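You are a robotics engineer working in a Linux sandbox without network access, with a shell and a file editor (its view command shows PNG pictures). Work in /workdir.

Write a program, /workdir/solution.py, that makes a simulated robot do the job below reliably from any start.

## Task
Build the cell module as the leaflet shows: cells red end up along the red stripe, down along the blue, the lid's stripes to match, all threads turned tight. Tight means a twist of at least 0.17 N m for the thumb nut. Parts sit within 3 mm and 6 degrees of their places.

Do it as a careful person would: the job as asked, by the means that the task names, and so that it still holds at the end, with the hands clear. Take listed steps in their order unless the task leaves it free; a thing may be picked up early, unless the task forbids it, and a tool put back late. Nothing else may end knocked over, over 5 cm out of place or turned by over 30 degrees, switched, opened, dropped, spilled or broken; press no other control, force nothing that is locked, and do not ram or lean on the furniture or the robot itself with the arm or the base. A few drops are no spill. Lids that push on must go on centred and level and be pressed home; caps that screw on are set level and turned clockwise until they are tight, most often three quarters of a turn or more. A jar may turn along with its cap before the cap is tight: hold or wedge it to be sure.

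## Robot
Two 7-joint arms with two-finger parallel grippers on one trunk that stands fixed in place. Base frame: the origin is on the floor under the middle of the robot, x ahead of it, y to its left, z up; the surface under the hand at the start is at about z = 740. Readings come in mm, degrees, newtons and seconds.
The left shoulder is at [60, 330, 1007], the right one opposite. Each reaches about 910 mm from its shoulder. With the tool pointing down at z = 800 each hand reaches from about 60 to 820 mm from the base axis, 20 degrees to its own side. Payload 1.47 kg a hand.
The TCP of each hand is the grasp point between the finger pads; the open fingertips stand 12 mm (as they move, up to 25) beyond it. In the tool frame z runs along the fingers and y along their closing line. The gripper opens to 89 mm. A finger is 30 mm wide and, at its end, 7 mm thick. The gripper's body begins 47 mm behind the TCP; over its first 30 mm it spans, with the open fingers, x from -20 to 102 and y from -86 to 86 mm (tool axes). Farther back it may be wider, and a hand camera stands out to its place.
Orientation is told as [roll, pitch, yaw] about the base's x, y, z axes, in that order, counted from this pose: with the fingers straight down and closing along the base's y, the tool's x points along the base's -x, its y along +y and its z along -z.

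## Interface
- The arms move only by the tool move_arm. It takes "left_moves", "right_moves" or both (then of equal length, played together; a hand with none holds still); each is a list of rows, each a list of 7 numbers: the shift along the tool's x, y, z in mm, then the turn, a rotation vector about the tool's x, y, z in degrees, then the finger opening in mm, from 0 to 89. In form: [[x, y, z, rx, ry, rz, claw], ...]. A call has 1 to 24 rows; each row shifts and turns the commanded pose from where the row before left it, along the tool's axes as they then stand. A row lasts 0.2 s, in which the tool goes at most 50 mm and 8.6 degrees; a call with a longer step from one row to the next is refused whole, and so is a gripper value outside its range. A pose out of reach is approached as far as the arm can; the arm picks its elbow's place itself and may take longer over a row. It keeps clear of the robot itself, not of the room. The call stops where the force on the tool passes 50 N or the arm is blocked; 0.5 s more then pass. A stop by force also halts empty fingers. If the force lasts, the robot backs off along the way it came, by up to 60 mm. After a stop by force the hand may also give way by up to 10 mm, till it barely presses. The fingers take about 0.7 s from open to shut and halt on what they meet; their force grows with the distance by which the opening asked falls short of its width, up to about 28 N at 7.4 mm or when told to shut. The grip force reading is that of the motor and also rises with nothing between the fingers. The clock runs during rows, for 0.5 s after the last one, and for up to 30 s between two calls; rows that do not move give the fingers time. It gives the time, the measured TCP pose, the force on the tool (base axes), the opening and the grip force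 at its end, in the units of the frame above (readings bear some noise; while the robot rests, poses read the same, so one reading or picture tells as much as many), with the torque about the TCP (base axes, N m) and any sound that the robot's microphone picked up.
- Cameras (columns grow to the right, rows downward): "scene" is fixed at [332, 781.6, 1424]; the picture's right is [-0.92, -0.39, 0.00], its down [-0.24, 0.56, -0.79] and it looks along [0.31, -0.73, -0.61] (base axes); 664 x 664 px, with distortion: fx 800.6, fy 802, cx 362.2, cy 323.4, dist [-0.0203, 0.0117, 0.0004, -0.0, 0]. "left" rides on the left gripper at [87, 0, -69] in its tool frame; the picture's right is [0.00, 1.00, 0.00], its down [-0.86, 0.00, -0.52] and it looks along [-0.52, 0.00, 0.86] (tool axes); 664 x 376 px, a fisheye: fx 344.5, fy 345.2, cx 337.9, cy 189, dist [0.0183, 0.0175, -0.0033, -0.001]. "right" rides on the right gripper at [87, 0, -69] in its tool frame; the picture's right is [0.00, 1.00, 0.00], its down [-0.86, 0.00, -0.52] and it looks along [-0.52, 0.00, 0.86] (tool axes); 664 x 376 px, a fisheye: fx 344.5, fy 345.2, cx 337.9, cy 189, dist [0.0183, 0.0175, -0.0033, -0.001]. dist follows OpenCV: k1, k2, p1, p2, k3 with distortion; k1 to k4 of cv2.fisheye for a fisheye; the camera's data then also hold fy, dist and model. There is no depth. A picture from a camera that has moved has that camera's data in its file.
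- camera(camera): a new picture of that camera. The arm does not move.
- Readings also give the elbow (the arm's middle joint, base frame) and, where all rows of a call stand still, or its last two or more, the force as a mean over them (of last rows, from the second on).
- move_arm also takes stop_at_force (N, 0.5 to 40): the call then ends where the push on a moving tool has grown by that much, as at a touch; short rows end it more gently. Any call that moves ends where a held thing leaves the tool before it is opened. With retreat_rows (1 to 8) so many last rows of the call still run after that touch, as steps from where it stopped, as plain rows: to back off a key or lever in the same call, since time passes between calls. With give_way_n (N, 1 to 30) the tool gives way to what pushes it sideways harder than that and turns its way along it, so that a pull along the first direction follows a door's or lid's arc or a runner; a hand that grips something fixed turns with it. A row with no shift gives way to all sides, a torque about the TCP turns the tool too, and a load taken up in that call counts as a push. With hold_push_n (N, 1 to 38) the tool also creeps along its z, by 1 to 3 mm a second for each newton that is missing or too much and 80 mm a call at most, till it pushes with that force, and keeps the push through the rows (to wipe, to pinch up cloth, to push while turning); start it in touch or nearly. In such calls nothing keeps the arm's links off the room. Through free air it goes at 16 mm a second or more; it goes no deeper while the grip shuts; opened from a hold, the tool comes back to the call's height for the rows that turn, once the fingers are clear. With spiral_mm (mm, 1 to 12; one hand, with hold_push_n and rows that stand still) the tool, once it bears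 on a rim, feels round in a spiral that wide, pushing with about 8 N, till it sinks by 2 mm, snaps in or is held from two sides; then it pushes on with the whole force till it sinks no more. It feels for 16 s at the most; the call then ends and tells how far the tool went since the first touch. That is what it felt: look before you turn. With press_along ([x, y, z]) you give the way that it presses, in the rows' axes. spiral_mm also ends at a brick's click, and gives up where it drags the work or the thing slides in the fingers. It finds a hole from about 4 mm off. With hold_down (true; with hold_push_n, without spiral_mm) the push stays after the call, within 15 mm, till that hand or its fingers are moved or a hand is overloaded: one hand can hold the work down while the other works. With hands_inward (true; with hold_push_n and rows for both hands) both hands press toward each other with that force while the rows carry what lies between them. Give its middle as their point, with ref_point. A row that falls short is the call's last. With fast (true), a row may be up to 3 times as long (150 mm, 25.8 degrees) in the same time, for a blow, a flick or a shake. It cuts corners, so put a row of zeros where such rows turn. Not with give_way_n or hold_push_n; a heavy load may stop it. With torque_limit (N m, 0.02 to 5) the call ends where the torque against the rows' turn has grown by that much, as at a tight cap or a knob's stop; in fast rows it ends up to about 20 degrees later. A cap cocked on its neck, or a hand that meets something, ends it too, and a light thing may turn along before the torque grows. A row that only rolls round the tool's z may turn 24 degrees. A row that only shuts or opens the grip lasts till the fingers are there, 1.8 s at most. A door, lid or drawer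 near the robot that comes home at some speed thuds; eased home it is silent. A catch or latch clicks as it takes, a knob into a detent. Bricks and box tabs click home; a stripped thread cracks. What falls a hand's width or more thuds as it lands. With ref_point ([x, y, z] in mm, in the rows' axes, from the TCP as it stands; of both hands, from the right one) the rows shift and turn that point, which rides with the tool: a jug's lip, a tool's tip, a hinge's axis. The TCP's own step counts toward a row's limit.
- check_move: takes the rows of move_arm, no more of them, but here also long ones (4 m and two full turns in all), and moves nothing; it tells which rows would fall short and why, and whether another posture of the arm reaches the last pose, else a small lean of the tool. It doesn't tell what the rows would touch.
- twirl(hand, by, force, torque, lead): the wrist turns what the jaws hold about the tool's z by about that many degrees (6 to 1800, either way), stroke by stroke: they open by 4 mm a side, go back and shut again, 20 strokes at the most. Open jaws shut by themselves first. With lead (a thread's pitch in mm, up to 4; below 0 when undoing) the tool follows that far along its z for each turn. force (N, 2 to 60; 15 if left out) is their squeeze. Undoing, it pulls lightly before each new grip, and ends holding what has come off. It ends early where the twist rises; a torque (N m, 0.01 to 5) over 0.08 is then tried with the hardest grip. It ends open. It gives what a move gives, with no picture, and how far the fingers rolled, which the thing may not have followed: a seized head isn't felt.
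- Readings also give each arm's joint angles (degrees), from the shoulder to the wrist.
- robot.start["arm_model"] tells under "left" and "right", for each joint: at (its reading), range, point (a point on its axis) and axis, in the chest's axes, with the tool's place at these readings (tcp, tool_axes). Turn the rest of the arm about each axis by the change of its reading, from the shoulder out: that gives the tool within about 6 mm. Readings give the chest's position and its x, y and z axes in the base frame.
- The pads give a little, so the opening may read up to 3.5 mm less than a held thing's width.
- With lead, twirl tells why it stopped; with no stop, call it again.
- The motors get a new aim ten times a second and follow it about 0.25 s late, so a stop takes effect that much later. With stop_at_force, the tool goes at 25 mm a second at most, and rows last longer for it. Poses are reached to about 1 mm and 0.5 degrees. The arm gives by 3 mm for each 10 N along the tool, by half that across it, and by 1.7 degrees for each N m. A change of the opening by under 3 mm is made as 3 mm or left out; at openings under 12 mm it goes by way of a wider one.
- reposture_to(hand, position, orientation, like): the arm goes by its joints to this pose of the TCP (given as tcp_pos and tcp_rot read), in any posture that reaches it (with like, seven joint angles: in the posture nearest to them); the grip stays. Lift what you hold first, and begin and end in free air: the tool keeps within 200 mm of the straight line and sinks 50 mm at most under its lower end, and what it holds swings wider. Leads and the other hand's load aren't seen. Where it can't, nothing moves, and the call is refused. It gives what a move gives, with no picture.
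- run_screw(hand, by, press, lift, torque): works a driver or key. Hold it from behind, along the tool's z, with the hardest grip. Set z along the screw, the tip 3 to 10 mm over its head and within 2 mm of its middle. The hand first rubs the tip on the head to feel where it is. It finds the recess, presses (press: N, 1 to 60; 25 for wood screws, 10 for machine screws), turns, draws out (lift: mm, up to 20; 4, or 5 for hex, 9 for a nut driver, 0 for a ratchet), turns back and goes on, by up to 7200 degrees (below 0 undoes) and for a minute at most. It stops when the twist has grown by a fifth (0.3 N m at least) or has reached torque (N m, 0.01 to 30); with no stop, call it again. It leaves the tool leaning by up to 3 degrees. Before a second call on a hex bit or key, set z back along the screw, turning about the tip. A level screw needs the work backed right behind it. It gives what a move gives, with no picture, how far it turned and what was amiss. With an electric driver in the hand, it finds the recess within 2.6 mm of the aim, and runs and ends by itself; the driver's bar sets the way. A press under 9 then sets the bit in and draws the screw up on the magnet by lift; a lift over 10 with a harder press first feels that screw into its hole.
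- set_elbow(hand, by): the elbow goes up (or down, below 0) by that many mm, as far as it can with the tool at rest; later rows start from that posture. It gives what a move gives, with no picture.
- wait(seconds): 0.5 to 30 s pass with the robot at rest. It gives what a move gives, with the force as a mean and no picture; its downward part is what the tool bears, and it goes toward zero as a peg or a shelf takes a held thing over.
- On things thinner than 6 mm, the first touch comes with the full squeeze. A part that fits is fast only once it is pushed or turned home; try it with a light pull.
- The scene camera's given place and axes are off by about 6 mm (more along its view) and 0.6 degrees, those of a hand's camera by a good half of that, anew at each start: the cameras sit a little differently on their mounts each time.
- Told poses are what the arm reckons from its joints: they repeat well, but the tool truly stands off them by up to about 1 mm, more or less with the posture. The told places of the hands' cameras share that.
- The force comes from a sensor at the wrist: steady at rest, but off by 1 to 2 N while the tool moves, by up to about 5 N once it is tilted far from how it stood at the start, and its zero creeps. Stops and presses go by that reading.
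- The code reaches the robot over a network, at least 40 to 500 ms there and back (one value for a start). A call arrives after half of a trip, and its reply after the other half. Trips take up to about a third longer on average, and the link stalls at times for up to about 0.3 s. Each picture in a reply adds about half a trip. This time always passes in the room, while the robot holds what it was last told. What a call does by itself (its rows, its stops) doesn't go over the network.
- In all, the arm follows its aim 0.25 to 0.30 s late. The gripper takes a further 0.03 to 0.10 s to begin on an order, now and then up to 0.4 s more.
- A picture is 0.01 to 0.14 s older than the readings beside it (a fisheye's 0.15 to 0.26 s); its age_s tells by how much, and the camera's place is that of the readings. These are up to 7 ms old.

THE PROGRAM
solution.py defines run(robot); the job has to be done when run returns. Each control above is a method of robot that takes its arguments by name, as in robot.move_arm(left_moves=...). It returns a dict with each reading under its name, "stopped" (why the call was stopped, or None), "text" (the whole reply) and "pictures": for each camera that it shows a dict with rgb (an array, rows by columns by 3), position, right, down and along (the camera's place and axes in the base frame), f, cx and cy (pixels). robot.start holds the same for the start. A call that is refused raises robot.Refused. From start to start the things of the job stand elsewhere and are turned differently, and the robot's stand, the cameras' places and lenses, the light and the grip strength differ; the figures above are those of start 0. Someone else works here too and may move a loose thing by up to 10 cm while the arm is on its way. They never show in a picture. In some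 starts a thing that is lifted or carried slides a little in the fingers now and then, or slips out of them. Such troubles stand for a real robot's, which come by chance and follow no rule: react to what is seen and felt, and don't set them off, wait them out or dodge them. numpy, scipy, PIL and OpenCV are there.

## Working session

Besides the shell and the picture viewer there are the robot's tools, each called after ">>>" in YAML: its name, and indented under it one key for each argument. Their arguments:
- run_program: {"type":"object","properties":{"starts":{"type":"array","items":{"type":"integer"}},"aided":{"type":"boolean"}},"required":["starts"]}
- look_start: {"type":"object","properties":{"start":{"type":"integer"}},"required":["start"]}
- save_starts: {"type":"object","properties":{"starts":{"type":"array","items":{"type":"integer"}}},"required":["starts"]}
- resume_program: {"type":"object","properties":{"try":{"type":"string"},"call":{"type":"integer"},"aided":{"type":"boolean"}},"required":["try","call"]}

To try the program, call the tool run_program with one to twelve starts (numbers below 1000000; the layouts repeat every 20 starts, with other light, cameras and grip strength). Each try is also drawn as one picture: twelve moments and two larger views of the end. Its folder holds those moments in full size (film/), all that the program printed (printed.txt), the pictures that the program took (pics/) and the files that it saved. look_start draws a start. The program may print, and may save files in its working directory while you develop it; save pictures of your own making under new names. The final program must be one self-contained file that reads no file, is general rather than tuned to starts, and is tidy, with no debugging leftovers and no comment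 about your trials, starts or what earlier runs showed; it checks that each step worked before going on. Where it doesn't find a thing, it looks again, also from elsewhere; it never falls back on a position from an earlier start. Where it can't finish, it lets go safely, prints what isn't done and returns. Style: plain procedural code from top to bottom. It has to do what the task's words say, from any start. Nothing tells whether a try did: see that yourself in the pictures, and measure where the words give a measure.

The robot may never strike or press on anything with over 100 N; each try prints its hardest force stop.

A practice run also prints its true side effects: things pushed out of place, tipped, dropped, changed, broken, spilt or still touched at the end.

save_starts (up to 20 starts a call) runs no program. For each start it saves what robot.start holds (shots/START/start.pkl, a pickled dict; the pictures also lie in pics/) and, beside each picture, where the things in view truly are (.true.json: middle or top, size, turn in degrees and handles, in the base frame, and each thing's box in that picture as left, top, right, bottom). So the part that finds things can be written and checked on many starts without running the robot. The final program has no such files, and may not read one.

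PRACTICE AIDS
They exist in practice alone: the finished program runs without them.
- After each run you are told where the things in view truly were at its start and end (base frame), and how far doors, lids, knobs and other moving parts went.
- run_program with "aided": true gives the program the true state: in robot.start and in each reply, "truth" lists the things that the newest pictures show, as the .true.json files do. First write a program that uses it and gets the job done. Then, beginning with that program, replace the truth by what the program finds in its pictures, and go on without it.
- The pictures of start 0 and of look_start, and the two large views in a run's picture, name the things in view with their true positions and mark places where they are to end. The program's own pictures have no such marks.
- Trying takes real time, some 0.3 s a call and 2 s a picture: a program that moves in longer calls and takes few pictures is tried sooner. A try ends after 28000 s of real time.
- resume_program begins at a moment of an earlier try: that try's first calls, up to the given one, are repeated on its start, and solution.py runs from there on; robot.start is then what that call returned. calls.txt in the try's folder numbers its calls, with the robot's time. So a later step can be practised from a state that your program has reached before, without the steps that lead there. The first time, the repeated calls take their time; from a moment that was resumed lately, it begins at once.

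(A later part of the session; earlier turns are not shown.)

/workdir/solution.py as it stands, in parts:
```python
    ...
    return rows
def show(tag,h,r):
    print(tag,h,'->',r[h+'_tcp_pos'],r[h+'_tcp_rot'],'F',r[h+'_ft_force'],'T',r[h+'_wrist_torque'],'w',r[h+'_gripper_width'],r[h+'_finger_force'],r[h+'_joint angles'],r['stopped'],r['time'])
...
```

View /workdir/start0/pics/000_scene.png

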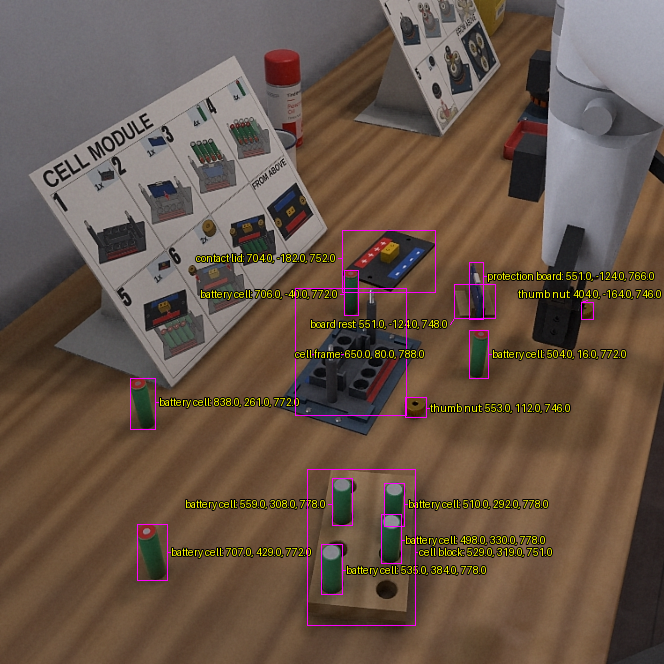

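>>> run_program:
  starts: [100,101,102,103,104,105,106,107,108,109]
  aided: true

```text
start 100: the program ran to its end; ended at 27 s after 12 calls; force stops 0; side effects: none; picture: runs/007_start100/film.png
truly, at the start (base frame, mm): battery cell middle [707.0, 429.0, 772.0], turned 72.0 degrees; battery cell middle [498.0, 330.0, 778.0], turned -72.0 degrees; battery cell middle [510.0, 292.0, 778.0], turned -72.0 degrees; battery cell middle [504.0, 15.0, 772.0], turned 2.0 degrees; battery cell middle [535.0, 384.0, 778.0], turned -72.0 degrees; battery cell middle [838.0, 261.0, 772.0], turned 108.0 degrees; battery cell middle [560.0, 308.0, 778.0], turned -72.0 degrees; battery cell middle [706.0, -40.0, 772.0], turned -164.0 degrees; protection board middle [551.0, -125.0, 766.0], turned -64.0 degrees; contact lid middle [704.0, -183.0, 752.0], turned 83.0 degrees; thumb nut middle [404.0, -164.0, 746.0], turned -31.0 degrees; thumb nut middle [553.0, 112.0, 746.0], turned -117.0 degrees; cell block middle [529.0, 319.0, 751.0], turned -72.0 degrees; board rest middle [551.0, -125.0, 748.0], turned -64.0 degrees; cell frame middle [650.0, 80.0, 788.0], turned -90.0 degrees
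truly, at the end (base frame, mm): battery cell middle [707.0, 429.0, 772.0], turned 72.0 degrees; battery cell middle [498.0, 330.0, 778.0], turned -72.0 degrees; battery cell middle [510.0, 292.0, 778.0], turned -72.0 degrees; battery cell middle [504.0, 15.0, 772.0], turned 2.0 degrees; battery cell middle [535.0, 384.0, 778.0], turned -72.0 degrees; battery cell middle [838.0, 261.0, 772.0], turned 108.0 degrees; battery cell middle [560.0, 308.0, 778.0], turned -72.0 degrees; battery cell middle [706.0, -40.0, 772.0], turned -164.0 degrees; protection board middle [551.0, -125.0, 766.0], turned -64.0 degrees; contact lid middle [704.0, -183.0, 752.0], turned 83.0 degrees; thumb nut middle [404.0, -164.0, 746.0], turned -31.0 degrees; thumb nut middle [553.0, 112.0, 746.0], turned -117.0 degrees; cell block middle [529.0, 319.0, 751.0], turned -72.0 degrees; scrap tray middle [590.0, -650.0, 754.0], turned -90.0 degrees; board rest middle [551.0, -125.0, 748.0], turned -64.0 degrees
rep left -> [449.9, 450.1, 1040.2] [-0.1, 0.0, -90.1] F [0.0, -0.2, 0.1] T [0.03, 0.0, 0.0] w 88.9 0.0 [-18.4, -13.7, 1.1, 119.3, 0.2, 74.5, 72.6] None 5.2
rep right -> [450.1, -450.1, 1040.3] [-0.1, -0.2, 89.9] F [0.2, -0.3, -0.6] T [0.05, 0.03, -0.01] w 88.9 0.0 [-18.5, -13.8, 1.1, 119.3, 0.5, 74.4, 72.5] None 10.5
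move [ 560  400 1030] left -> [560.5, 400.1, 1030.4] [0.1, 9.9, -89.9] F [-0.1, -0.3, 0.1] T [0.05, 0.01, -0.01] w 88.9 0.0 [-12.7, 4.4, 9.5, 102.0, -11.1, 73.3, 90.0] None 12.6
move [ 560  130 1030] left -> [559.5, 130.0, 1029.6] [0.1, 9.9, -89.9] F [0.0, -0.5, 0.0] T [0.07, 0.0, 0.0] w 88.9 0.0 [8.0, 16.3, 21.2, 86.7, -14.7, 83.1, 121.2] None 15.7
move [ 450  450 1040] left -> [450.5, 450.0, 1041.1] [0.0, 0.1, -89.9] F [0.2, -0.4, 0.0] T [0.04, 0.02, -0.01] w 88.9 0.0 [-14.0, -13.7, -2.6, 119.1, -0.8, 74.6, 73.7] None 18.9
move [ 560 -400 1030] right -> [560.1, -400.0, 1029.1] [0.1, 10.3, 89.9] F [0.1, -0.1, -0.4] T [0.01, 0.02, 0.0] w 88.9 0.0 [-12.7, 4.5, 9.7, 102.0, -11.5, 73.5, 90.3] None 20.9
move [ 560 -130 1030] right -> [560.0, -130.4, 1031.3] [-0.1, 10.0, 89.8] F [0.1, -0.2, -0.4] T [0.02, 0.01, 0.0] w 88.9 0.0 [7.9, 16.4, 21.3, 86.3, -14.7, 83.4, 121.3] None 23.9
move [ 450 -450 1040] right -> [450.9, -451.2, 1039.1] [0.2, 0.0, 90.4] F [0.3, -0.4, -0.2] T [0.06, 0.05, 0.0] w 88.9 0.1 [-14.2, -13.4, -2.6, 119.0, -0.7, 74.6, 73.0] None 27.2

start 101: the program ran to its end; ended at 28 s after 12 calls; force stops 0; side effects: none; picture: runs/007_start101/film.png
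truly, at the start (base frame, mm): battery cell middle [576.0, 260.0, 772.0], turned 61.0 degrees; battery cell middle [679.0, 283.0, 778.0], turned -97.0 degrees; battery cell middle [674.0, 244.0, 778.0], turned -97.0 degrees; battery cell middle [669.0, 204.0, 778.0], turned -97.0 degrees; battery cell middle [735.0, 317.0, 778.0], turned -97.0 degrees; battery cell middle [793.0, 201.0, 772.0], turned 23.0 degrees; battery cell middle [725.0, 238.0, 778.0], turned -97.0 degrees; battery cell middle [672.0, 129.0, 772.0], turned 77.0 degrees; protection board middle [552.0, -181.0, 766.0], turned -94.0 degrees; contact lid middle [735.0, -337.0, 752.0], turned 24.0 degrees; thumb nut middle [665.0, -200.0, 746.0], turned 81.0 degrees; thumb nut middle [760.0, -212.0, 746.0], turned -143.0 degrees; board rest middle [552.0, -181.0, 748.0], turned -94.0 degrees; cell frame middle [700.0, -20.0, 788.0], turned -90.0 degrees
truly, at the end (base frame, mm): battery cell middle [576.0, 260.0, 772.0], turned 61.0 degrees; battery cell middle [679.0, 283.0, 778.0], turned -97.0 degrees; battery cell middle [674.0, 244.0, 778.0], turned -97.0 degrees; battery cell middle [669.0, 204.0, 778.0], turned -97.0 degrees; battery cell middle [735.0, 317.0, 778.0], turned -97.0 degrees; battery cell middle [793.0, 201.0, 772.0], turned 23.0 degrees; battery cell middle [725.0, 238.0, 778.0], turned -97.0 degrees; battery cell middle [672.0, 129.0, 772.0], turned 77.0 degrees; protection board middle [552.0, -181.0, 766.0], turned -94.0 degrees; contact lid middle [735.0, -337.0, 752.0], turned 24.0 degrees; thumb nut middle [665.0, -200.0, 746.0], turned 81.0 degrees; thumb nut middle [760.0, -212.0, 746.0], turned -143.0 degrees; board rest middle [552.0, -181.0, 748.0], turned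 -94.0 degrees; cell block middle [702.0, 260.0, 751.0], turned -97.0 degrees
rep left -> [450.3, 450.3, 1040.2] [0.0, -0.2, -90.2] F [-0.1, 0.1, -0.1] T [-0.01, -0.02, 0.01] w 88.7 0.1 [-18.0, -13.6, 0.7, 119.2, 0.4, 74.5, 72.4] None 5.4
rep right -> [449.6, -449.3, 1039.7] [0.0, 0.2, 90.0] F [-0.1, 0.1, -0.1] T [-0.01, -0.03, -0.01] w 88.7 0.0 [-17.8, -13.9, 0.8, 119.6, 0.0, 74.3, 73.0] None 10.6
move [ 560  400 1030] left -> [560.1, 399.3, 1029.5] [0.0, 10.2, -90.1] F [-0.1, -0.4, -0.1] T [0.05, -0.02, 0.0] w 88.7 0.0 [-12.4, 4.4, 9.4, 102.1, -11.4, 73.3, 90.2] None 12.6
move [ 560  130 1030] left -> [558.7, 130.2, 1030.7] [0.0, 10.1, -90.1] F [0.2, 0.0, -0.1] T [0.0, 0.03, 0.01] w 88.7 0.1 [8.1, 16.2, 21.2, 86.6, -14.7, 83.4, 121.0] None 15.9
move [ 450  450 1040] left -> [450.2, 450.1, 1038.8] [0.1, 0.0, -90.0] F [0.0, 0.2, 0.3] T [-0.03, 0.01, -0.01] w 88.7 0.0 [-13.9, -13.8, -2.9, 119.5, -0.6, 74.1, 73.4] None 19.4
move [ 560 -400 1030] right -> [559.9, -399.7, 1030.2] [0.0, 9.8, 89.9] F [0.5, -0.6, 0.0] T [0.1, 0.07, -0.02] w 88.7 0.0 [-12.3, 4.4, 9.0, 102.0, -11.0, 73.5, 90.0] None 21.4
move [ 560 -130 1030] right -> [559.6, -130.2, 1029.8] [0.0, 10.0, 90.2] F [0.1, -0.5, -0.1] T [0.09, 0.0, 0.0] w 88.7 0.0 [8.3, 16.3, 20.9, 86.6, -14.6, 83.2, 120.9] None 24.4
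move [ 450 -450 1040] right -> [449.5, -450.4, 1040.5] [-0.1, 0.1, 89.8] F [0.0, 0.0, -0.1] T [0.01, -0.01, 0.0] w 88.7 0.1 [-17.6, -13.9, 0.4, 119.4, 0.0, 74.4, 73.0] None 27.8

start 102: the program ran to its end; ended at 27 s after 12 calls; force stops 0; side effects: none; picture: runs/007_start102/film.png
truly, at the start (base frame, mm): battery cell middle [710.0, 287.0, 772.0], turned 33.0 degrees; battery cell middle [594.0, 224.0, 778.0], turned -83.0 degrees; battery cell middle [599.0, 184.0, 778.0], turned -83.0 degrees; battery cell middle [539.0, 169.0, 772.0], turned 120.0 degrees; battery cell middle [641.0, 270.0, 778.0], turned -83.0 degrees; battery cell middle [646.0, 230.0, 778.0], turned -83.0 degrees; battery cell middle [651.0, 190.0, 778.0], turned -83.0 degrees; battery cell middle [731.0, 163.0, 772.0], turned -114.0 degrees; protection board middle [518.0, -211.0, 766.0], turned -68.0 degrees; contact lid middle [715.0, -239.0, 752.0], turned -85.0 degrees; thumb nut middle [781.0, -79.0, 746.0], turned 25.0 degrees; thumb nut middle [786.0, -399.0, 746.0], turned 29.0 degrees; board rest middle [518.0, -211.0, 748.0], turned -68.0 degrees; cell frame middle [650.0, -20.0, 788.0], turned -90.0 degrees
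truly, at the end (base frame, mm): battery cell middle [710.0, 287.0, 772.0], turned 33.0 degrees; battery cell middle [594.0, 224.0, 778.0], turned -83.0 degrees; battery cell middle [599.0, 184.0, 778.0], turned -83.0 degrees; battery cell middle [539.0, 169.0, 772.0], turned 120.0 degrees; battery cell middle [641.0, 270.0, 778.0], turned -83.0 degrees; battery cell middle [646.0, 230.0, 778.0], turned -83.0 degrees; battery cell middle [651.0, 190.0, 778.0], turned -83.0 degrees; battery cell middle [731.0, 163.0, 772.0], turned -114.0 degrees; protection board middle [518.0, -211.0, 766.0], turned -68.0 degrees; contact lid middle [715.0, -239.0, 752.0], turned -85.0 degrees; thumb nut middle [781.0, -79.0, 746.0], turned 25.0 degrees; thumb nut middle [786.0, -399.0, 746.0], turned 29.0 degrees; board rest middle [518.0, -211.0, 748.0], turned -68.0 degrees; cell block middle [622.0, 207.0, 751.0], turned -83.0 degrees; scrap tray middle [590.0, -750.0, 754.0], turned -90.0 degrees
rep left -> [449.5, 449.3, 1039.8] [0.1, 0.0, -90.0] F [0.0, -0.2, 0.4] T [0.02, -0.01, 0.01] w 88.8 0.0 [-19.3, -13.9, 2.0, 119.5, 0.5, 74.3, 72.5] None 2.2
rep right -> [449.6, -449.7, 1039.9] [0.0, -0.3, 90.1] F [-0.2, 0.1, 0.1] T [-0.01, -0.04, -0.01] w 88.8 0.1 [-17.0, -13.7, -0.2, 119.3, 0.2, 74.5, 72.7] None 7.5
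move [ 560  400 1030] left -> [560.6, 400.0, 1030.1] [-0.2, 9.7, -90.0] F [0.0, 0.2, 0.6] T [-0.05, 0.0, 0.01] w 88.8 0.0 [-13.7, 4.6, 10.5, 101.7, -11.0, 73.7, 89.9] None 9.7
move [ 560  130 1030] left -> [559.5, 130.7, 1028.7] [0.2, 10.1, -89.9] F [0.2, 0.0, 0.2] T [-0.01, 0.02, 0.01] w 88.8 0.1 [7.2, 16.3, 22.2, 86.9, -15.2, 83.0, 121.5] None 13.4
move [ 450  450 1040] left -> [450.1, 450.1, 1040.8] [-0.1, 0.0, -90.1] F [-0.1, -0.4, 0.2] T [0.06, -0.01, 0.0] w 88.8 0.0 [-14.9, -13.6, -2.0, 119.0, -0.5, 74.7, 73.3] None 17.2
move [ 560 -400 1030] right -> [560.8, -399.9, 1029.7] [-0.1, 10.3, 89.8] F [0.6, 0.5, 0.1] T [-0.08, 0.09, -0.02] w 88.8 0.1 [-11.4, 4.5, 8.4, 102.0, -11.5, 73.3, 90.4] None 19.4
move [ 560 -130 1030] right -> [559.6, -130.4, 1029.8] [0.3, 10.0, 90.2] F [0.3, -0.1, 0.0] T [0.02, 0.04, 0.0] w 88.8 0.1 [5.5, 16.9, 24.4, 86.2, -15.6, 83.8, 121.5] None 22.8
move [ 450 -450 1040] right -> [448.7, -449.5, 1039.3] [-0.1, 0.0, 89.9] F [0.2, 0.0, -0.2] T [0.0, 0.03, 0.0] w 88.8 0.1 [-16.8, -14.1, -0.3, 119.8, 0.0, 74.2, 73.0] None 26.7

start 103: the program ran to its end; ended at 28 s after 12 calls; force stops 0; side effects: none; picture: runs/007_start103/film.png
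truly, at the start (base frame, mm): battery cell middle [413.0, 281.0, 772.0], turned -168.0 degrees; battery cell middle [630.0, 251.0, 778.0], turned -105.0 degrees; battery cell middle [619.0, 212.0, 778.0], turned -105.0 degrees; battery cell middle [449.0, 123.0, 772.0], turned -151.0 degrees; battery cell middle [691.0, 276.0, 778.0], turned -105.0 degrees; battery cell middle [680.0, 237.0, 778.0], turned -105.0 degrees; battery cell middle [670.0, 199.0, 778.0], turned -105.0 degrees; battery cell middle [646.0, -14.0, 772.0], turned 24.0 degrees; protection board middle [383.0, -29.0, 766.0], turned -94.0 degrees; contact lid middle [608.0, -153.0, 752.0], turned -92.0 degrees; thumb nut middle [611.0, -313.0, 746.0], turned -119.0 degrees; thumb nut middle [686.0, -258.0, 746.0], turned 179.0 degrees; board rest middle [383.0, -29.0, 748.0], turned -94.0 degrees; cell frame middle [550.0, 30.0, 788.0], turned -90.0 degrees; cell block middle [650.0, 225.0, 751.0], turned -105.0 degrees; module leaflet middle [862.0, -47.0, 873.0], turned -89.0 degrees
truly, at the end (base frame, mm): battery cell middle [413.0, 281.0, 772.0], turned -168.0 degrees; battery cell middle [630.0, 251.0, 778.0], turned -105.0 degrees; battery cell middle [619.0, 212.0, 778.0], turned -105.0 degrees; battery cell middle [449.0, 123.0, 772.0], turned -151.0 degrees; battery cell middle [691.0, 276.0, 778.0], turned -105.0 degrees; battery cell middle [680.0, 237.0, 778.0], turned -105.0 degrees; battery cell middle [670.0, 199.0, 778.0], turned -105.0 degrees; battery cell middle [646.0, -14.0, 772.0], turned 24.0 degrees; protection board middle [383.0, -29.0, 766.0], turned -94.0 degrees; contact lid middle [608.0, -153.0, 752.0], turned -92.0 degrees; thumb nut middle [611.0,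 -313.0, 746.0], turned -119.0 degrees; thumb nut middle [686.0, -258.0, 746.0], turned 179.0 degrees; scrap tray middle [490.0, -700.0, 754.0], turned -90.0 degrees; cell block middle [650.0, 225.0, 751.0], turned -105.0 degrees
rep left -> [450.1, 450.2, 1040.2] [-0.1, 0.1, -90.0] F [-0.1, -0.3, 0.0] T [0.05, -0.01, -0.01] w 88.8 0.3 [-17.8, -13.7, 0.7, 119.2, 0.0, 74.5, 72.8] None 5.2
rep right -> [450.3, -450.1, 1040.0] [0.1, -0.2, 90.0] F [0.1, -0.1, -0.1] T [0.0, 0.01, 0.0] w 88.8 0.1 [-19.7, -13.6, 2.2, 119.1, 0.8, 74.6, 72.2] None 10.4
move [ 560  400 1030] left -> [559.4, 400.0, 1029.9] [0.1, 9.8, -89.9] F [-0.1, -0.2, -0.2] T [0.03, 0.0, -0.01] w 88.8 0.0 [-12.3, 4.2, 9.0, 102.3, -10.9, 73.1, 89.9] None 12.4
move [ 560  130 1030] left -> [560.2, 130.3, 1029.4] [0.1, 9.9, -89.8] F [-0.5, -0.1, -0.4] T [0.02, -0.06, -0.01] w 88.8 0.0 [8.3, 16.4, 20.9, 86.5, -14.7, 83.1, 121.2] None 15.8
move [ 450  450 1040] left -> [450.7, 450.1, 1041.7] [-0.2, 0.3, -90.3] F [-0.1, -0.1, -0.1] T [0.03, 0.0, 0.0] w 88.8 0.0 [-17.4, -13.5, 0.5, 118.8, -0.2, 74.8, 72.8] None 19.2
move [ 560 -400 1030] right -> [560.4, -400.4, 1029.8] [0.0, 10.1, 89.8] F [0.1, 0.0, 0.0] T [0.01, 0.01, 0.0] w 88.8 0.1 [-14.0, 4.5, 10.9, 102.0, -11.4, 73.4, 90.3] None 21.1
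move [ 560 -130 1030] right -> [559.2, -130.0, 1029.6] [-0.1, 10.2, 90.0] F [0.2, -0.1, -0.1] T [0.02, 0.02, 0.0] w 88.8 0.1 [7.0, 16.4, 22.7, 86.7, -15.3, 83.3, 121.5] None 24.4
move [ 450 -450 1040] right -> [449.5, -450.2, 1039.9] [0.0, -0.1, 90.3] F [0.0, 0.1, 0.0] T [-0.01, 0.0, 0.0] w 88.8 0.0 [-15.2, -13.8, -1.7, 119.4, -0.4, 74.5, 72.9] None 27.8

start 104: the program ran to its end; ended at 25 s after 12 calls; force stops 0; side effects: none; picture: runs/007_start104/film.png
truly, at the start (base frame, mm): battery cell middle [635.0, 381.0, 772.0], turned 59.0 degrees; battery cell middle [543.0, 271.0, 778.0], turned -91.0 degrees; battery cell middle [542.0, 231.0, 778.0], turned -91.0 degrees; battery cell middle [452.0, 183.0, 772.0], turned -149.0 degrees; battery cell middle [596.0, 310.0, 778.0], turned -91.0 degrees; battery cell middle [595.0, 270.0, 778.0], turned -91.0 degrees; battery cell middle [594.0, 230.0, 778.0], turned -91.0 degrees; battery cell middle [678.0, 190.0, 772.0], turned 121.0 degrees; protection board middle [557.0, -134.0, 766.0], turned -98.0 degrees; contact lid middle [708.0, -278.0, 752.0], turned 148.0 degrees; thumb nut middle [464.0, 0.0, 746.0], turned 61.0 degrees; thumb nut middle [382.0, -335.0, 746.0], turned 66.0 degrees; board rest middle [557.0, -134.0, 748.0], turned -98.0 degrees; cell frame middle [600.0, 30.0, 788.0], turned -90.0 degrees; cell block middle [569.0, 250.0, 751.0], turned -91.0 degrees; module leaflet middle [815.0, 117.0, 873.0], turned -92.0 degrees
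truly, at the end (base frame, mm): battery cell middle [635.0, 381.0, 772.0], turned 59.0 degrees; battery cell middle [543.0, 271.0, 778.0], turned -91.0 degrees; battery cell middle [542.0, 231.0, 778.0], turned -91.0 degrees; battery cell middle [452.0, 183.0, 772.0], turned -149.0 degrees; battery cell middle [596.0, 310.0, 778.0], turned -91.0 degrees; battery cell middle [595.0, 270.0, 778.0], turned -91.0 degrees; battery cell middle [594.0, 230.0, 778.0], turned -91.0 degrees; battery cell middle [678.0, 190.0, 772.0], turned 121.0 degrees; protection board middle [557.0, -134.0, 766.0], turned -98.0 degrees; contact lid middle [708.0, -278.0, 752.0], turned 148.0 degrees; thumb nut middle [464.0, 0.0, 746.0], turned 61.0 degrees; thumb nut middle [382.0, -335.0, 746.0], turned 66.0 degrees; cell block middle [569.0, 250.0, 751.0], turned -91.0 degrees; scrap tray middle [540.0, -700.0, 754.0], turned -90.0 degrees; board rest middle [557.0, -134.0, 748.0], turned -98.0 degrees
rep left -> [449.8, 450.2, 1040.4] [0.0, 0.0, -89.9] F [-0.2, -0.5, -0.6] T [0.06, -0.02, 0.0] w 88.8 0.0 [-18.8, -13.8, 1.5, 119.4, 0.4, 74.4, 72.7] None 4.8
rep right -> [449.4, -450.1, 1039.8] [-0.2, -0.1, 89.9] F [0.0, 0.0, -0.1] T [0.01, 0.01, 0.0] w 88.8 0.0 [-20.2, -14.0, 2.6, 119.6, 0.9, 74.3, 72.2] None 9.9
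move [ 560  400 1030] left -> [560.2, 399.6, 1029.5] [-0.1, 10.0, -90.0] F [-0.1, 0.1, -0.1] T [-0.02, -0.02, 0.0] w 88.8 0.1 [-13.1, 4.5, 10.0, 101.9, -11.3, 73.5, 90.1] None 11.8
move [ 560  130 1030] left -> [560.0, 130.4, 1029.9] [-0.1, 10.0, -90.0] F [-0.1, 0.3, -0.1] T [-0.05, -0.01, 0.0] w 88.8 0.0 [7.7, 16.7, 21.7, 86.2, -14.9, 83.6, 121.2] None 14.3
move [ 450  450 1040] left -> [450.5, 450.4, 1039.3] [0.2, 0.0, -90.0] F [0.0, 0.1, -0.1] T [-0.01, 0.01, 0.0] w 88.8 0.1 [-14.3, -13.8, -2.5, 119.5, -0.5, 74.1, 73.4] None 17.2
move [ 560 -400 1030] right -> [560.5, -399.7, 1029.9] [0.3, 10.2, 90.0] F [-0.3, -0.3, 0.0] T [0.05, -0.05, 0.01] w 88.8 0.0 [-14.3, 4.7, 11.4, 101.6, -11.6, 73.9, 90.3] None 19.1
move [ 560 -130 1030] right -> [558.8, -130.5, 1029.8] [-0.2, 9.9, 89.9] F [-0.1, -0.1, -0.1] T [0.02, -0.02, 0.01] w 88.8 0.0 [6.6, 16.2, 22.9, 87.0, -15.1, 83.0, 121.5] None 21.6
move [ 450 -450 1040] right -> [450.9, -450.4, 1040.8] [0.0, 0.1, 90.1] F [0.1, -0.2, 0.0] T [0.03, 0.03, 0.01] w 88.8 0.0 [-15.6, -13.6, -1.3, 119.1, -0.4, 74.4, 73.2] None 24.5

start 105: the program ran to its end; ended at 25 s after 12 calls; force stops 0; side effects: none; picture: runs/007_start105/film.png
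truly, at the start (base frame, mm): battery cell middle [621.0, 208.0, 772.0], turned 72.0 degrees; battery cell middle [439.0, 119.0, 778.0], turned -107.0 degrees; battery cell middle [428.0, 81.0, 778.0], turned -107.0 degrees; battery cell middle [416.0, 43.0, 778.0], turned -107.0 degrees; battery cell middle [501.0, 142.0, 778.0], turned -107.0 degrees; battery cell middle [651.0, 131.0, 772.0], turned -41.0 degrees; battery cell middle [477.0, 66.0, 778.0], turned -107.0 degrees; battery cell middle [646.0, -121.0, 772.0], turned -104.0 degrees; protection board middle [526.0, -323.0, 766.0], turned -65.0 degrees; contact lid middle [665.0, -330.0, 752.0], turned 168.0 degrees; thumb nut middle [351.0, -200.0, 746.0], turned 42.0 degrees; thumb nut middle [502.0, -434.0, 746.0], turned 149.0 degrees; cell block middle [458.0, 93.0, 751.0], turned -107.0 degrees; board rest middle [526.0, -323.0, 748.0], turned -65.0 degrees; cell frame middle [550.0, -120.0, 788.0], turned -90.0 degrees
truly, at the end (base frame, mm): battery cell middle [621.0, 208.0, 772.0], turned 72.0 degrees; battery cell middle [439.0, 119.0, 778.0], turned -107.0 degrees; battery cell middle [428.0, 81.0, 778.0], turned -107.0 degrees; battery cell middle [416.0, 43.0, 778.0], turned -107.0 degrees; battery cell middle [501.0, 142.0, 778.0], turned -107.0 degrees; battery cell middle [651.0, 131.0, 772.0], turned -41.0 degrees; battery cell middle [477.0, 66.0, 778.0], turned -107.0 degrees; battery cell middle [646.0, -121.0, 772.0], turned -104.0 degrees; protection board middle [526.0, -323.0, 766.0], turned -65.0 degrees; contact lid middle [665.0, -330.0, 752.0], turned 168.0 degrees; thumb nut middle [351.0, -200.0, 746.0], turned 42.0 degrees; thumb nut middle [502.0, -434.0, 746.0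], turned 149.0 degrees; board rest middle [526.0, -323.0, 748.0], turned -65.0 degrees; cell frame middle [550.0, -120.0, 788.0], turned -90.0 degrees
rep left -> [449.9, 449.8, 1040.3] [-0.1, -0.1, -90.1] F [0.0, -0.1, 0.2] T [0.02, 0.0, 0.0] w 88.8 0.0 [-17.1, -13.7, 0.0, 119.2, 0.1, 74.6, 72.7] None 5.2
rep right -> [450.0, -450.8, 1040.0] [-0.1, 0.1, 89.8] F [0.1, 0.2, 0.0] T [-0.04, 0.01, 0.01] w 88.8 0.1 [-18.1, -13.8, 0.8, 119.4, 0.1, 74.3, 72.8] None 10.1
move [ 560  400 1030] left -> [560.2, 400.1, 1030.2] [0.1, 10.1, -89.9] F [0.0, 0.1, -0.4] T [0.0, 0.0, -0.01] w 88.8 0.1 [-11.6, 4.3, 8.4, 102.2, -11.2, 73.2, 90.1] None 11.9
move [ 560  130 1030] left -> [560.4, 130.5, 1029.7] [0.1, 10.1, -90.0] F [-0.1, -0.2, -0.4] T [0.04, -0.01, -0.01] w 88.8 0.1 [5.7, 16.8, 24.1, 86.4, -15.8, 83.5, 121.7] None 14.6
move [ 450  450 1040] left -> [448.7, 449.8, 1039.3] [-0.2, -0.2, -90.0] F [0.0, 0.0, -0.1] T [0.0, 0.01, 0.0] w 88.8 0.1 [-16.6, -13.8, -0.5, 119.4, 0.0, 74.6, 72.9] None 17.5
move [ 560 -400 1030] right -> [559.9, -399.2, 1029.7] [0.0, 9.9, 89.9] F [-0.1, 0.2, 0.0] T [-0.05, -0.03, 0.01] w 88.8 0.1 [-12.4, 4.4, 9.2, 102.1, -11.1, 73.3, 90.1] None 19.3
move [ 560 -130 1030] right -> [559.0, -130.1, 1029.9] [0.0, 9.9, 90.4] F [0.0, 0.1, 0.1] T [-0.03, -0.01, -0.02] w 88.8 0.1 [8.1, 16.2, 21.1, 86.8, -14.6, 83.1, 120.8] None 21.8
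move [ 450 -450 1040] right -> [449.2, -449.9, 1041.3] [0.0, 0.3, 90.0] F [0.1, -0.3, -0.2] T [0.04, 0.01, 0.0] w 88.8 0.1 [-13.8, -14.0, -2.8, 119.3, -1.0, 74.6, 73.8] None 24.7

start 106: the program ran to its end; ended at 25 s after 12 calls; force stops 0; side effects: none; picture: runs/007_start106/film.png
truly, at the start (base frame, mm): battery cell middle [673.0, 387.0, 772.0], turned 43.0 degrees; battery cell middle [539.0, 275.0, 778.0], turned -85.0 degrees; battery cell middle [542.0, 236.0, 778.0], turned -85.0 degrees; battery cell middle [378.0, 139.0, 772.0], turned 15.0 degrees; battery cell middle [587.0, 320.0, 778.0], turned -85.0 degrees; battery cell middle [651.0, 269.0, 772.0], turned 170.0 degrees; battery cell middle [594.0, 240.0, 778.0], turned -85.0 degrees; battery cell middle [644.0, 87.0, 772.0], turned 71.0 degrees; protection board middle [530.0, -167.0, 766.0], turned -104.0 degrees; contact lid middle [624.0, -196.0, 752.0], turned 88.0 degrees; thumb nut middle [400.0, -107.0, 746.0], turned 46.0 degrees; thumb nut middle [511.0, -293.0, 746.0], turned 20.0 degrees; board rest middle [530.0, -167.0, 748.0], turned -104.0 degrees; cell frame middle [550.0, 30.0, 788.0], turned -90.0 degrees; cell block middle [566.0, 258.0, 751.0], turned -85.0 degrees
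truly, at the end (base frame, mm): battery cell middle [673.0, 387.0, 772.0], turned 43.0 degrees; battery cell middle [539.0, 275.0, 778.0], turned -85.0 degrees; battery cell middle [542.0, 236.0, 778.0], turned -85.0 degrees; battery cell middle [378.0, 139.0, 772.0], turned 15.0 degrees; battery cell middle [587.0, 320.0, 778.0], turned -85.0 degrees; battery cell middle [651.0, 269.0, 772.0], turned 170.0 degrees; battery cell middle [594.0, 240.0, 778.0], turned -85.0 degrees; battery cell middle [644.0, 87.0, 772.0], turned 71.0 degrees; protection board middle [530.0, -167.0, 766.0], turned -104.0 degrees; contact lid middle [624.0, -196.0, 752.0], turned 88.0 degrees; thumb nut middle [400.0, -107.0, 746.0], turned 46.0 degrees; thumb nut middle [511.0, -293.0, 746.0], turned 20.0 degrees; cell block middle [566.0, 258.0, 751.0], turned -85.0 degrees; scrap tray middle [490.0, -700.0, 754.0], turned -90.0 degrees; board rest middle [530.0, -167.0, 748.0], turned -104.0 degrees
rep left -> [450.2, 450.4, 1040.5] [0.2, -0.1, -89.8] F [0.0, -0.2, 0.1] T [0.02, 0.0, -0.01] w 88.9 0.1 [-18.5, -13.9, 1.1, 119.4, 0.5, 74.3, 72.6] None 4.8
rep right -> [449.7, -450.1, 1040.0] [-0.1, -0.2, 90.0] F [0.2, 0.1, -0.3] T [-0.02, 0.04, -0.01] w 88.9 0.0 [-17.0, -13.8, -0.2, 119.4, 0.2, 74.4, 72.8] None 9.9
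move [ 560  400 1030] left -> [560.0, 399.4, 1029.2] [-0.4, 10.1, -90.1] F [0.2, -0.1, 0.2] T [0.01, 0.04, -0.01] w 88.9 0.0 [-12.7, 4.7, 9.7, 101.8, -11.3, 73.8, 90.1] None 11.8
move [ 560  130 1030] left -> [560.2, 130.1, 1029.9] [0.1, 9.8, -89.9] F [0.1, -0.1, 0.1] T [0.0, 0.01, -0.01] w 88.9 0.0 [7.8, 16.3, 21.3, 86.6, -14.6, 83.1, 121.1] None 14.4
move [ 450  450 1040] left -> [449.7, 450.6, 1041.0] [0.0, 0.2, -89.8] F [0.1, 0.0, 0.0] T [-0.01, 0.01, -0.01] w 88.9 0.0 [-14.1, -13.9, -2.7, 119.3, -0.9, 74.5, 73.7] None 17.4
move [ 560 -400 1030] right -> [561.0, -399.4, 1029.4] [-0.1, 10.1, 90.1] F [0.0, 0.2, 0.0] T [-0.01, -0.01, 0.01] w 88.9 0.1 [-11.4, 4.4, 8.3, 102.1, -11.2, 73.1, 89.9] None 19.3
move [ 560 -130 1030] right -> [559.8, -129.9, 1029.8] [0.3, 10.2, 90.0] F [0.1, 0.1, 0.3] T [0.01, 0.02, -0.01] w 88.9 0.1 [5.9, 17.1, 24.1, 85.9, -15.7, 84.0, 121.8] None 21.9
move [ 450 -450 1040] right -> [449.5, -449.6, 1039.1] [-0.1, -0.1, 89.9] F [0.4, 0.3, 0.0] T [-0.03, 0.06, -0.01] w 88.9 0.0 [-16.7, -13.9, -0.4, 119.6, 0.0, 74.2, 73.1] None 24.9

start 107: the program ran to its end; ended at 26 s after 12 calls; force stops 0; side effects: none; picture: runs/007_start107/film.png
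truly, at the start (base frame, mm): battery cell middle [356.0, 312.0, 772.0], turned 100.0 degrees; battery cell middle [584.0, 361.0, 778.0], turned -82.0 degrees; battery cell middle [590.0, 322.0, 778.0], turned -82.0 degrees; battery cell middle [410.0, 64.0, 772.0], turned 26.0 degrees; battery cell middle [630.0, 408.0, 778.0], turned -82.0 degrees; battery cell middle [635.0, 369.0, 778.0], turned -82.0 degrees; battery cell middle [641.0, 329.0, 778.0], turned -82.0 degrees; battery cell middle [666.0, 68.0, 772.0], turned -71.0 degrees; protection board middle [535.0, -110.0, 766.0], turned -77.0 degrees; contact lid middle [614.0, -246.0, 752.0], turned -82.0 degrees; thumb nut middle [703.0, -5.0, 746.0], turned -67.0 degrees; thumb nut middle [391.0, -68.0, 746.0], turned -157.0 degrees; board rest middle [535.0, -110.0, 748.0], turned -77.0 degrees; cell block middle [612.0, 345.0, 751.0], turned -82.0 degrees; cell frame middle [550.0, 80.0, 788.0], turned -90.0 degrees
truly, at the end (base frame, mm): battery cell middle [356.0, 312.0, 772.0], turned 100.0 degrees; battery cell middle [584.0, 361.0, 778.0], turned -82.0 degrees; battery cell middle [590.0, 322.0, 778.0], turned -82.0 degrees; battery cell middle [410.0, 64.0, 772.0], turned 26.0 degrees; battery cell middle [630.0, 408.0, 778.0], turned -82.0 degrees; battery cell middle [635.0, 369.0, 778.0], turned -82.0 degrees; battery cell middle [641.0, 329.0, 778.0], turned -82.0 degrees; battery cell middle [666.0, 68.0, 772.0], turned -71.0 degrees; protection board middle [535.0, -110.0, 766.0], turned -77.0 degrees; contact lid middle [614.0, -246.0, 752.0], turned -82.0 degrees; thumb nut middle [703.0, -5.0, 746.0], turned -67.0 degrees; thumb nut middle [391.0, -68.0, 746.0], turned -157.0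 degrees; cell block middle [612.0, 345.0, 751.0], turned -82.0 degrees; scrap tray middle [490.0, -650.0, 754.0], turned -90.0 degrees
rep left -> [449.7, 449.6, 1040.3] [-0.1, 0.0, -89.9] F [0.1, 0.0, 0.1] T [-0.01, 0.01, 0.0] w 88.8 0.0 [-18.3, -13.8, 1.0, 119.2, 0.3, 74.6, 72.8] None 5.0
rep right -> [449.9, -449.9, 1039.8] [-0.1, -0.1, 90.0] F [-0.1, 0.0, -0.6] T [-0.01, -0.01, 0.0] w 88.8 0.0 [-19.1, -13.9, 1.7, 119.5, 0.6, 74.3, 72.4] None 10.2
move [ 560  400 1030] left -> [560.9, 400.1, 1030.4] [-0.1, 9.9, -89.9] F [0.2, 0.1, 0.0] T [-0.01, 0.03, 0.01] w 88.8 0.1 [-12.6, 4.6, 9.4, 101.7, -11.1, 73.6, 90.0] None 12.1
move [ 560  130 1030] left -> [559.1, 130.4, 1029.1] [-0.1, 9.9, -89.9] F [0.1, 0.2, 0.1] T [-0.02, 0.02, 0.0] w 88.8 0.1 [8.0, 16.3, 21.2, 86.7, -14.6, 83.2, 121.2] None 14.9
move [ 450  450 1040] left -> [451.2, 450.6, 1040.3] [0.3, 0.1, -90.1] F [-0.2, 0.0, 0.0] T [0.01, -0.03, 0.0] w 88.8 0.0 [-13.8, -13.7, -3.0, 119.3, -0.7, 74.2, 73.4] None 18.0
move [ 560 -400 1030] right -> [559.7, -399.6, 1030.0] [0.0, 10.2, 89.9] F [-0.3, -0.2, -0.2] T [0.02, -0.04, 0.01] w 88.8 0.0 [-13.4, 4.3, 10.3, 102.1, -11.5, 73.4, 90.3] None 19.8
move [ 560 -130 1030] right -> [559.9, -130.2, 1030.4] [0.0, 10.2, 89.9] F [-0.3, -0.3, 0.2] T [0.03, -0.05, 0.01] w 88.8 0.1 [7.5, 16.6, 22.0, 86.2, -15.2, 83.6, 121.5] None 22.5
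move [ 450 -450 1040] right -> [450.7, -451.2, 1038.8] [0.1, -0.3, 90.1] F [0.2, -0.3, 0.0] T [0.04, 0.03, -0.01] w 88.8 0.0 [-15.0, -13.4, -2.2, 119.2, -0.2, 74.4, 72.9] None 25.5

start 108: the program ran to its end; ended at 31 s after 12 calls; force stops 0; side effects: none; picture: runs/007_start108/film.png
truly, at the start (base frame, mm): battery cell middle [647.0, 359.0, 772.0], turned -82.0 degrees; battery cell middle [488.0, 282.0, 778.0], turned -111.0 degrees; battery cell middle [473.0, 245.0, 778.0], turned -111.0 degrees; battery cell middle [459.0, 208.0, 778.0], turned -111.0 degrees; battery cell middle [551.0, 300.0, 778.0], turned -111.0 degrees; battery cell middle [536.0, 263.0, 778.0], turned -111.0 degrees; battery cell middle [522.0, 226.0, 778.0], turned -111.0 degrees; battery cell middle [715.0, -8.0, 772.0], turned 0.0 degrees; protection board middle [512.0, -119.0, 766.0], turned -93.0 degrees; contact lid middle [686.0, -247.0, 752.0], turned 177.0 degrees; thumb nut middle [481.0, 41.0, 746.0], turned 17.0 degrees; thumb nut middle [577.0, -314.0, 746.0], turned -127.0 degrees; board rest middle [512.0, -119.0, 748.0], turned -93.0 degrees; cell block middle [505.0, 254.0, 751.0], turned -111.0 degrees; cell frame middle [600.0, 30.0, 788.0], turned -90.0 degrees
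truly, at the end (base frame, mm): battery cell middle [647.0, 359.0, 772.0], turned -82.0 degrees; battery cell middle [488.0, 282.0, 778.0], turned -111.0 degrees; battery cell middle [473.0, 245.0, 778.0], turned -111.0 degrees; battery cell middle [459.0, 208.0, 778.0], turned -111.0 degrees; battery cell middle [551.0, 300.0, 778.0], turned -111.0 degrees; battery cell middle [536.0, 263.0, 778.0], turned -111.0 degrees; battery cell middle [522.0, 226.0, 778.0], turned -111.0 degrees; battery cell middle [715.0, -8.0, 772.0], turned 0.0 degrees; protection board middle [512.0, -119.0, 766.0], turned -93.0 degrees; contact lid middle [686.0, -247.0, 752.0], turned 177.0 degrees; thumb nut middle [481.0, 41.0, 746.0], turned 17.0 degrees; thumb nut middle [577.0, -314.0, 746.0], turned -127.0 degrees; cell block middle [505.0, 254.0, 751.0], turned -111.0 degrees; scrap tray middle [540.0, -700.0, 754.0], turned -90.0 degrees; board rest middle [512.0, -119.0, 748.0], turned -93.0 degrees
rep left -> [450.2, 450.0, 1039.6] [-0.1, 0.1, -90.1] F [0.0, -0.1, 0.3] T [0.02, 0.0, -0.01] w 88.8 0.0 [-19.2, -13.6, 1.9, 119.2, 0.3, 74.4, 72.5] None 5.3
rep right -> [449.9, -449.8, 1040.6] [-0.1, 0.0, 90.1] F [0.3, 0.0, 0.0] T [0.01, 0.04, 0.0] w 88.8 0.0 [-17.9, -13.8, 0.7, 119.3, 0.2, 74.4, 72.6] None 10.6
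move [ 560  400 1030] left -> [560.2, 399.9, 1030.7] [0.2, 9.9, -89.8] F [0.1, 0.0, 0.0] T [0.0, 0.02, 0.0] w 88.8 0.0 [-13.6, 4.3, 10.3, 102.1, -11.1, 73.3, 90.1] None 12.9
move [ 560  130 1030] left -> [559.1, 130.4, 1029.4] [-0.3, 10.1, -90.2] F [0.2, -0.1, 0.0] T [0.01, 0.03, 0.0] w 88.8 0.2 [7.3, 16.6, 22.2, 86.4, -15.0, 83.6, 121.2] None 16.5
move [ 450  450 1040] left -> [449.4, 449.7, 1039.6] [0.4, 0.2, -90.0] F [0.2, 0.0, 0.0] T [0.0, 0.02, -0.01] w 88.8 0.2 [-14.8, -14.2, -2.0, 119.9, -0.6, 73.9, 73.5] None 20.6
move [ 560 -400 1030] right -> [560.4, -400.2, 1029.9] [0.0, 10.1, 89.9] F [0.0, 0.1, 0.0] T [-0.02, 0.0, 0.0] w 88.8 0.1 [-12.3, 4.4, 9.2, 102.0, -11.3, 73.4, 90.1] None 22.8
move [ 560 -130 1030] right -> [559.6, -130.0, 1030.5] [0.0, 10.1, 89.9] F [0.1, 0.0, 0.0] T [0.0, 0.0, 0.0] w 88.8 0.1 [8.3, 16.4, 21.0, 86.3, -14.8, 83.5, 121.2] None 26.6
move [ 450 -450 1040] right -> [450.9, -450.1, 1039.2] [0.2, -0.3, 89.9] F [0.0, 0.0, -0.2] T [0.0, 0.0, -0.01] w 88.8 0.1 [-13.9, -13.4, -3.0, 119.0, -0.5, 74.6, 73.5] None 30.5

start 109: the program ran to its end; ended at 29 s after 12 calls; force stops 0; side effects: none; picture: runs/007_start109/film.png
truly, at the start (base frame, mm): battery cell middle [466.0, 220.0, 772.0], turned -71.0 degrees; battery cell middle [533.0, 115.0, 778.0], turned -94.0 degrees; battery cell middle [531.0, 75.0, 778.0], turned -94.0 degrees; battery cell middle [528.0, 35.0, 778.0], turned -94.0 degrees; battery cell middle [588.0, 152.0, 778.0], turned -94.0 degrees; battery cell middle [594.0, 217.0, 772.0], turned 81.0 degrees; battery cell middle [583.0, 72.0, 778.0], turned -94.0 degrees; battery cell middle [673.0, -165.0, 772.0], turned -75.0 degrees; protection board middle [414.0, -229.0, 766.0],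 turned -106.0 degrees; contact lid middle [655.0, -331.0, 752.0], turned 70.0 degrees; thumb nut middle [657.0, -205.0, 746.0], turned -3.0 degrees; thumb nut middle [455.0, -378.0, 746.0], turned -162.0 degrees; board rest middle [414.0, -229.0, 748.0], turned -106.0 degrees; cell block middle [558.0, 94.0, 751.0], turned -94.0 degrees; cell frame middle [550.0, -120.0, 788.0], turned -90.0 degrees
truly, at the end (base frame, mm): battery cell middle [466.0, 220.0, 772.0], turned -71.0 degrees; battery cell middle [533.0, 115.0, 778.0], turned -94.0 degrees; battery cell middle [531.0, 75.0, 778.0], turned -94.0 degrees; battery cell middle [528.0, 35.0, 778.0], turned -94.0 degrees; battery cell middle [588.0, 152.0, 778.0], turned -94.0 degrees; battery cell middle [594.0, 217.0, 772.0], turned 81.0 degrees; battery cell middle [583.0, 72.0, 778.0], turned -94.0 degrees; battery cell middle [673.0, -165.0, 772.0], turned -75.0 degrees; protection board middle [414.0, -229.0, 766.0], turned -106.0 degrees; contact lid middle [655.0, -331.0, 752.0], turned 70.0 degrees; thumb nut middle [657.0, -205.0, 746.0], turned -3.0 degrees; thumb nut middle [455.0, -378.0, 746.0], turned -162.0 degrees; board rest middle [414.0, -229.0, 748.0], turned -106.0 degrees; cell frame middle [550.0, -120.0, 788.0], turned -90.0 degrees
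rep left -> [449.8, 450.2, 1039.5] [0.1, -0.1, -90.2] F [0.1, -0.1, 0.2] T [0.02, 0.01, -0.01] w 88.8 0.0 [-16.6, -13.8, -0.6, 119.5, 0.0, 74.3, 72.6] None 5.3
rep right -> [450.2, -450.3, 1040.4] [0.0, 0.1, 90.1] F [0.1, 0.1, 0.0] T [-0.01, 0.02, -0.01] w 88.8 0.0 [-17.8, -13.7, 0.6, 119.2, 0.0, 74.5, 72.7] None 10.5
move [ 560  400 1030] left -> [560.1, 399.7, 1029.6] [0.0, 10.2, -90.0] F [0.1, -0.1, 0.0] T [0.03, 0.01, 0.0] w 88.8 0.1 [-11.0, 4.4, 7.8, 102.1, -11.3, 73.3, 90.1] None 12.6
move [ 560  130 1030] left -> [558.8, 129.9, 1031.0] [0.1, 10.1, -90.1] F [-0.1, -0.1, 0.1] T [0.03, -0.02, 0.0] w 88.8 0.1 [5.2, 16.6, 24.8, 86.5, -15.8, 83.6, 121.7] None 15.8
move [ 450  450 1040] left -> [450.5, 449.9, 1039.1] [-0.2, -0.1, -90.3] F [-0.1, -0.3, 0.1] T [0.05, -0.03, -0.01] w 88.8 0.0 [-17.4, -13.4, 0.2, 119.1, 0.1, 74.6, 72.5] None 19.4
move [ 560 -400 1030] right -> [560.1, -400.1, 1030.2] [-0.2, 9.8, 89.7] F [0.1, -0.2, 0.0] T [0.02, 0.02, -0.01] w 88.8 0.0 [-12.3, 4.3, 8.9, 102.1, -10.9, 73.2, 90.1] None 21.6
move [ 560 -130 1030] right -> [559.7, -130.3, 1029.4] [0.2, 10.0, 90.2] F [0.2, -0.1, -0.3] T [0.01, 0.03, -0.01] w 88.8 0.1 [8.4, 16.6, 20.8, 86.2, -14.6, 83.5, 120.8] None 25.0
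move [ 450 -450 1040] right -> [449.7, -450.0, 1040.3] [-0.1, 0.3, 90.1] F [0.3, -0.2, -0.3] T [0.02, 0.04, 0.0] w 88.8 0.0 [-17.4, -14.0, 0.4, 119.5, -0.1, 74.2, 72.9] None 28.6
```

```bash
cd /workdir && sed -i 's/^def show(tag,h,r):/def show(tag,h,r):\n    return/' solution.py && python3 mont.py v/sv.png 1 2 runs/007_start100/left0.pkl runs/007_start100/left1.pkl runs/007_start100/right1.pkl runs/007_start100/right0.pkl runs/007_start104/left0.pkl runs/007_start104/left1.pkl runs/007_start104/right1.pkl runs/007_start104/right0.pkl; cat mont.py
```

```text
import sys,cv2,numpy as np,pickle
out=sys.argv[1]; sc=float(sys.argv[2]); nc=int(sys.argv[3])
ims=[]
for f in sys.argv[4:]:
    if f.endswith('.pkl'):
        d=pickle.load(open(f,'rb')); im=(d['pic'] if 'pic' in d else d)['rgb'][:,:,::-1].copy()
    else: im=cv2.imread(f)
    im=cv2.resize(im,None,fx=sc,fy=sc,interpolation=cv2.INTER_CUBIC)
    cv2.putText(im,f.split('/')[-1],(5,15),0,0.5,(0,255,255),1)
    ims.append(im)
h=max(i.shape[0] for i in ims); w=max(i.shape[1] for i in ims)
ims=[np.pad(i,((0,h-i.shape[0]),(0,w-i.shape[1]),(0,0))) for i in ims]
while len(ims)%nc: ims.append(np.zeros_like(ims[0]))
cv2.imwrite(out,np.vstack([np.hstack(ims[i:i+nc]) for i in range(0,len(ims),nc)]))
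```

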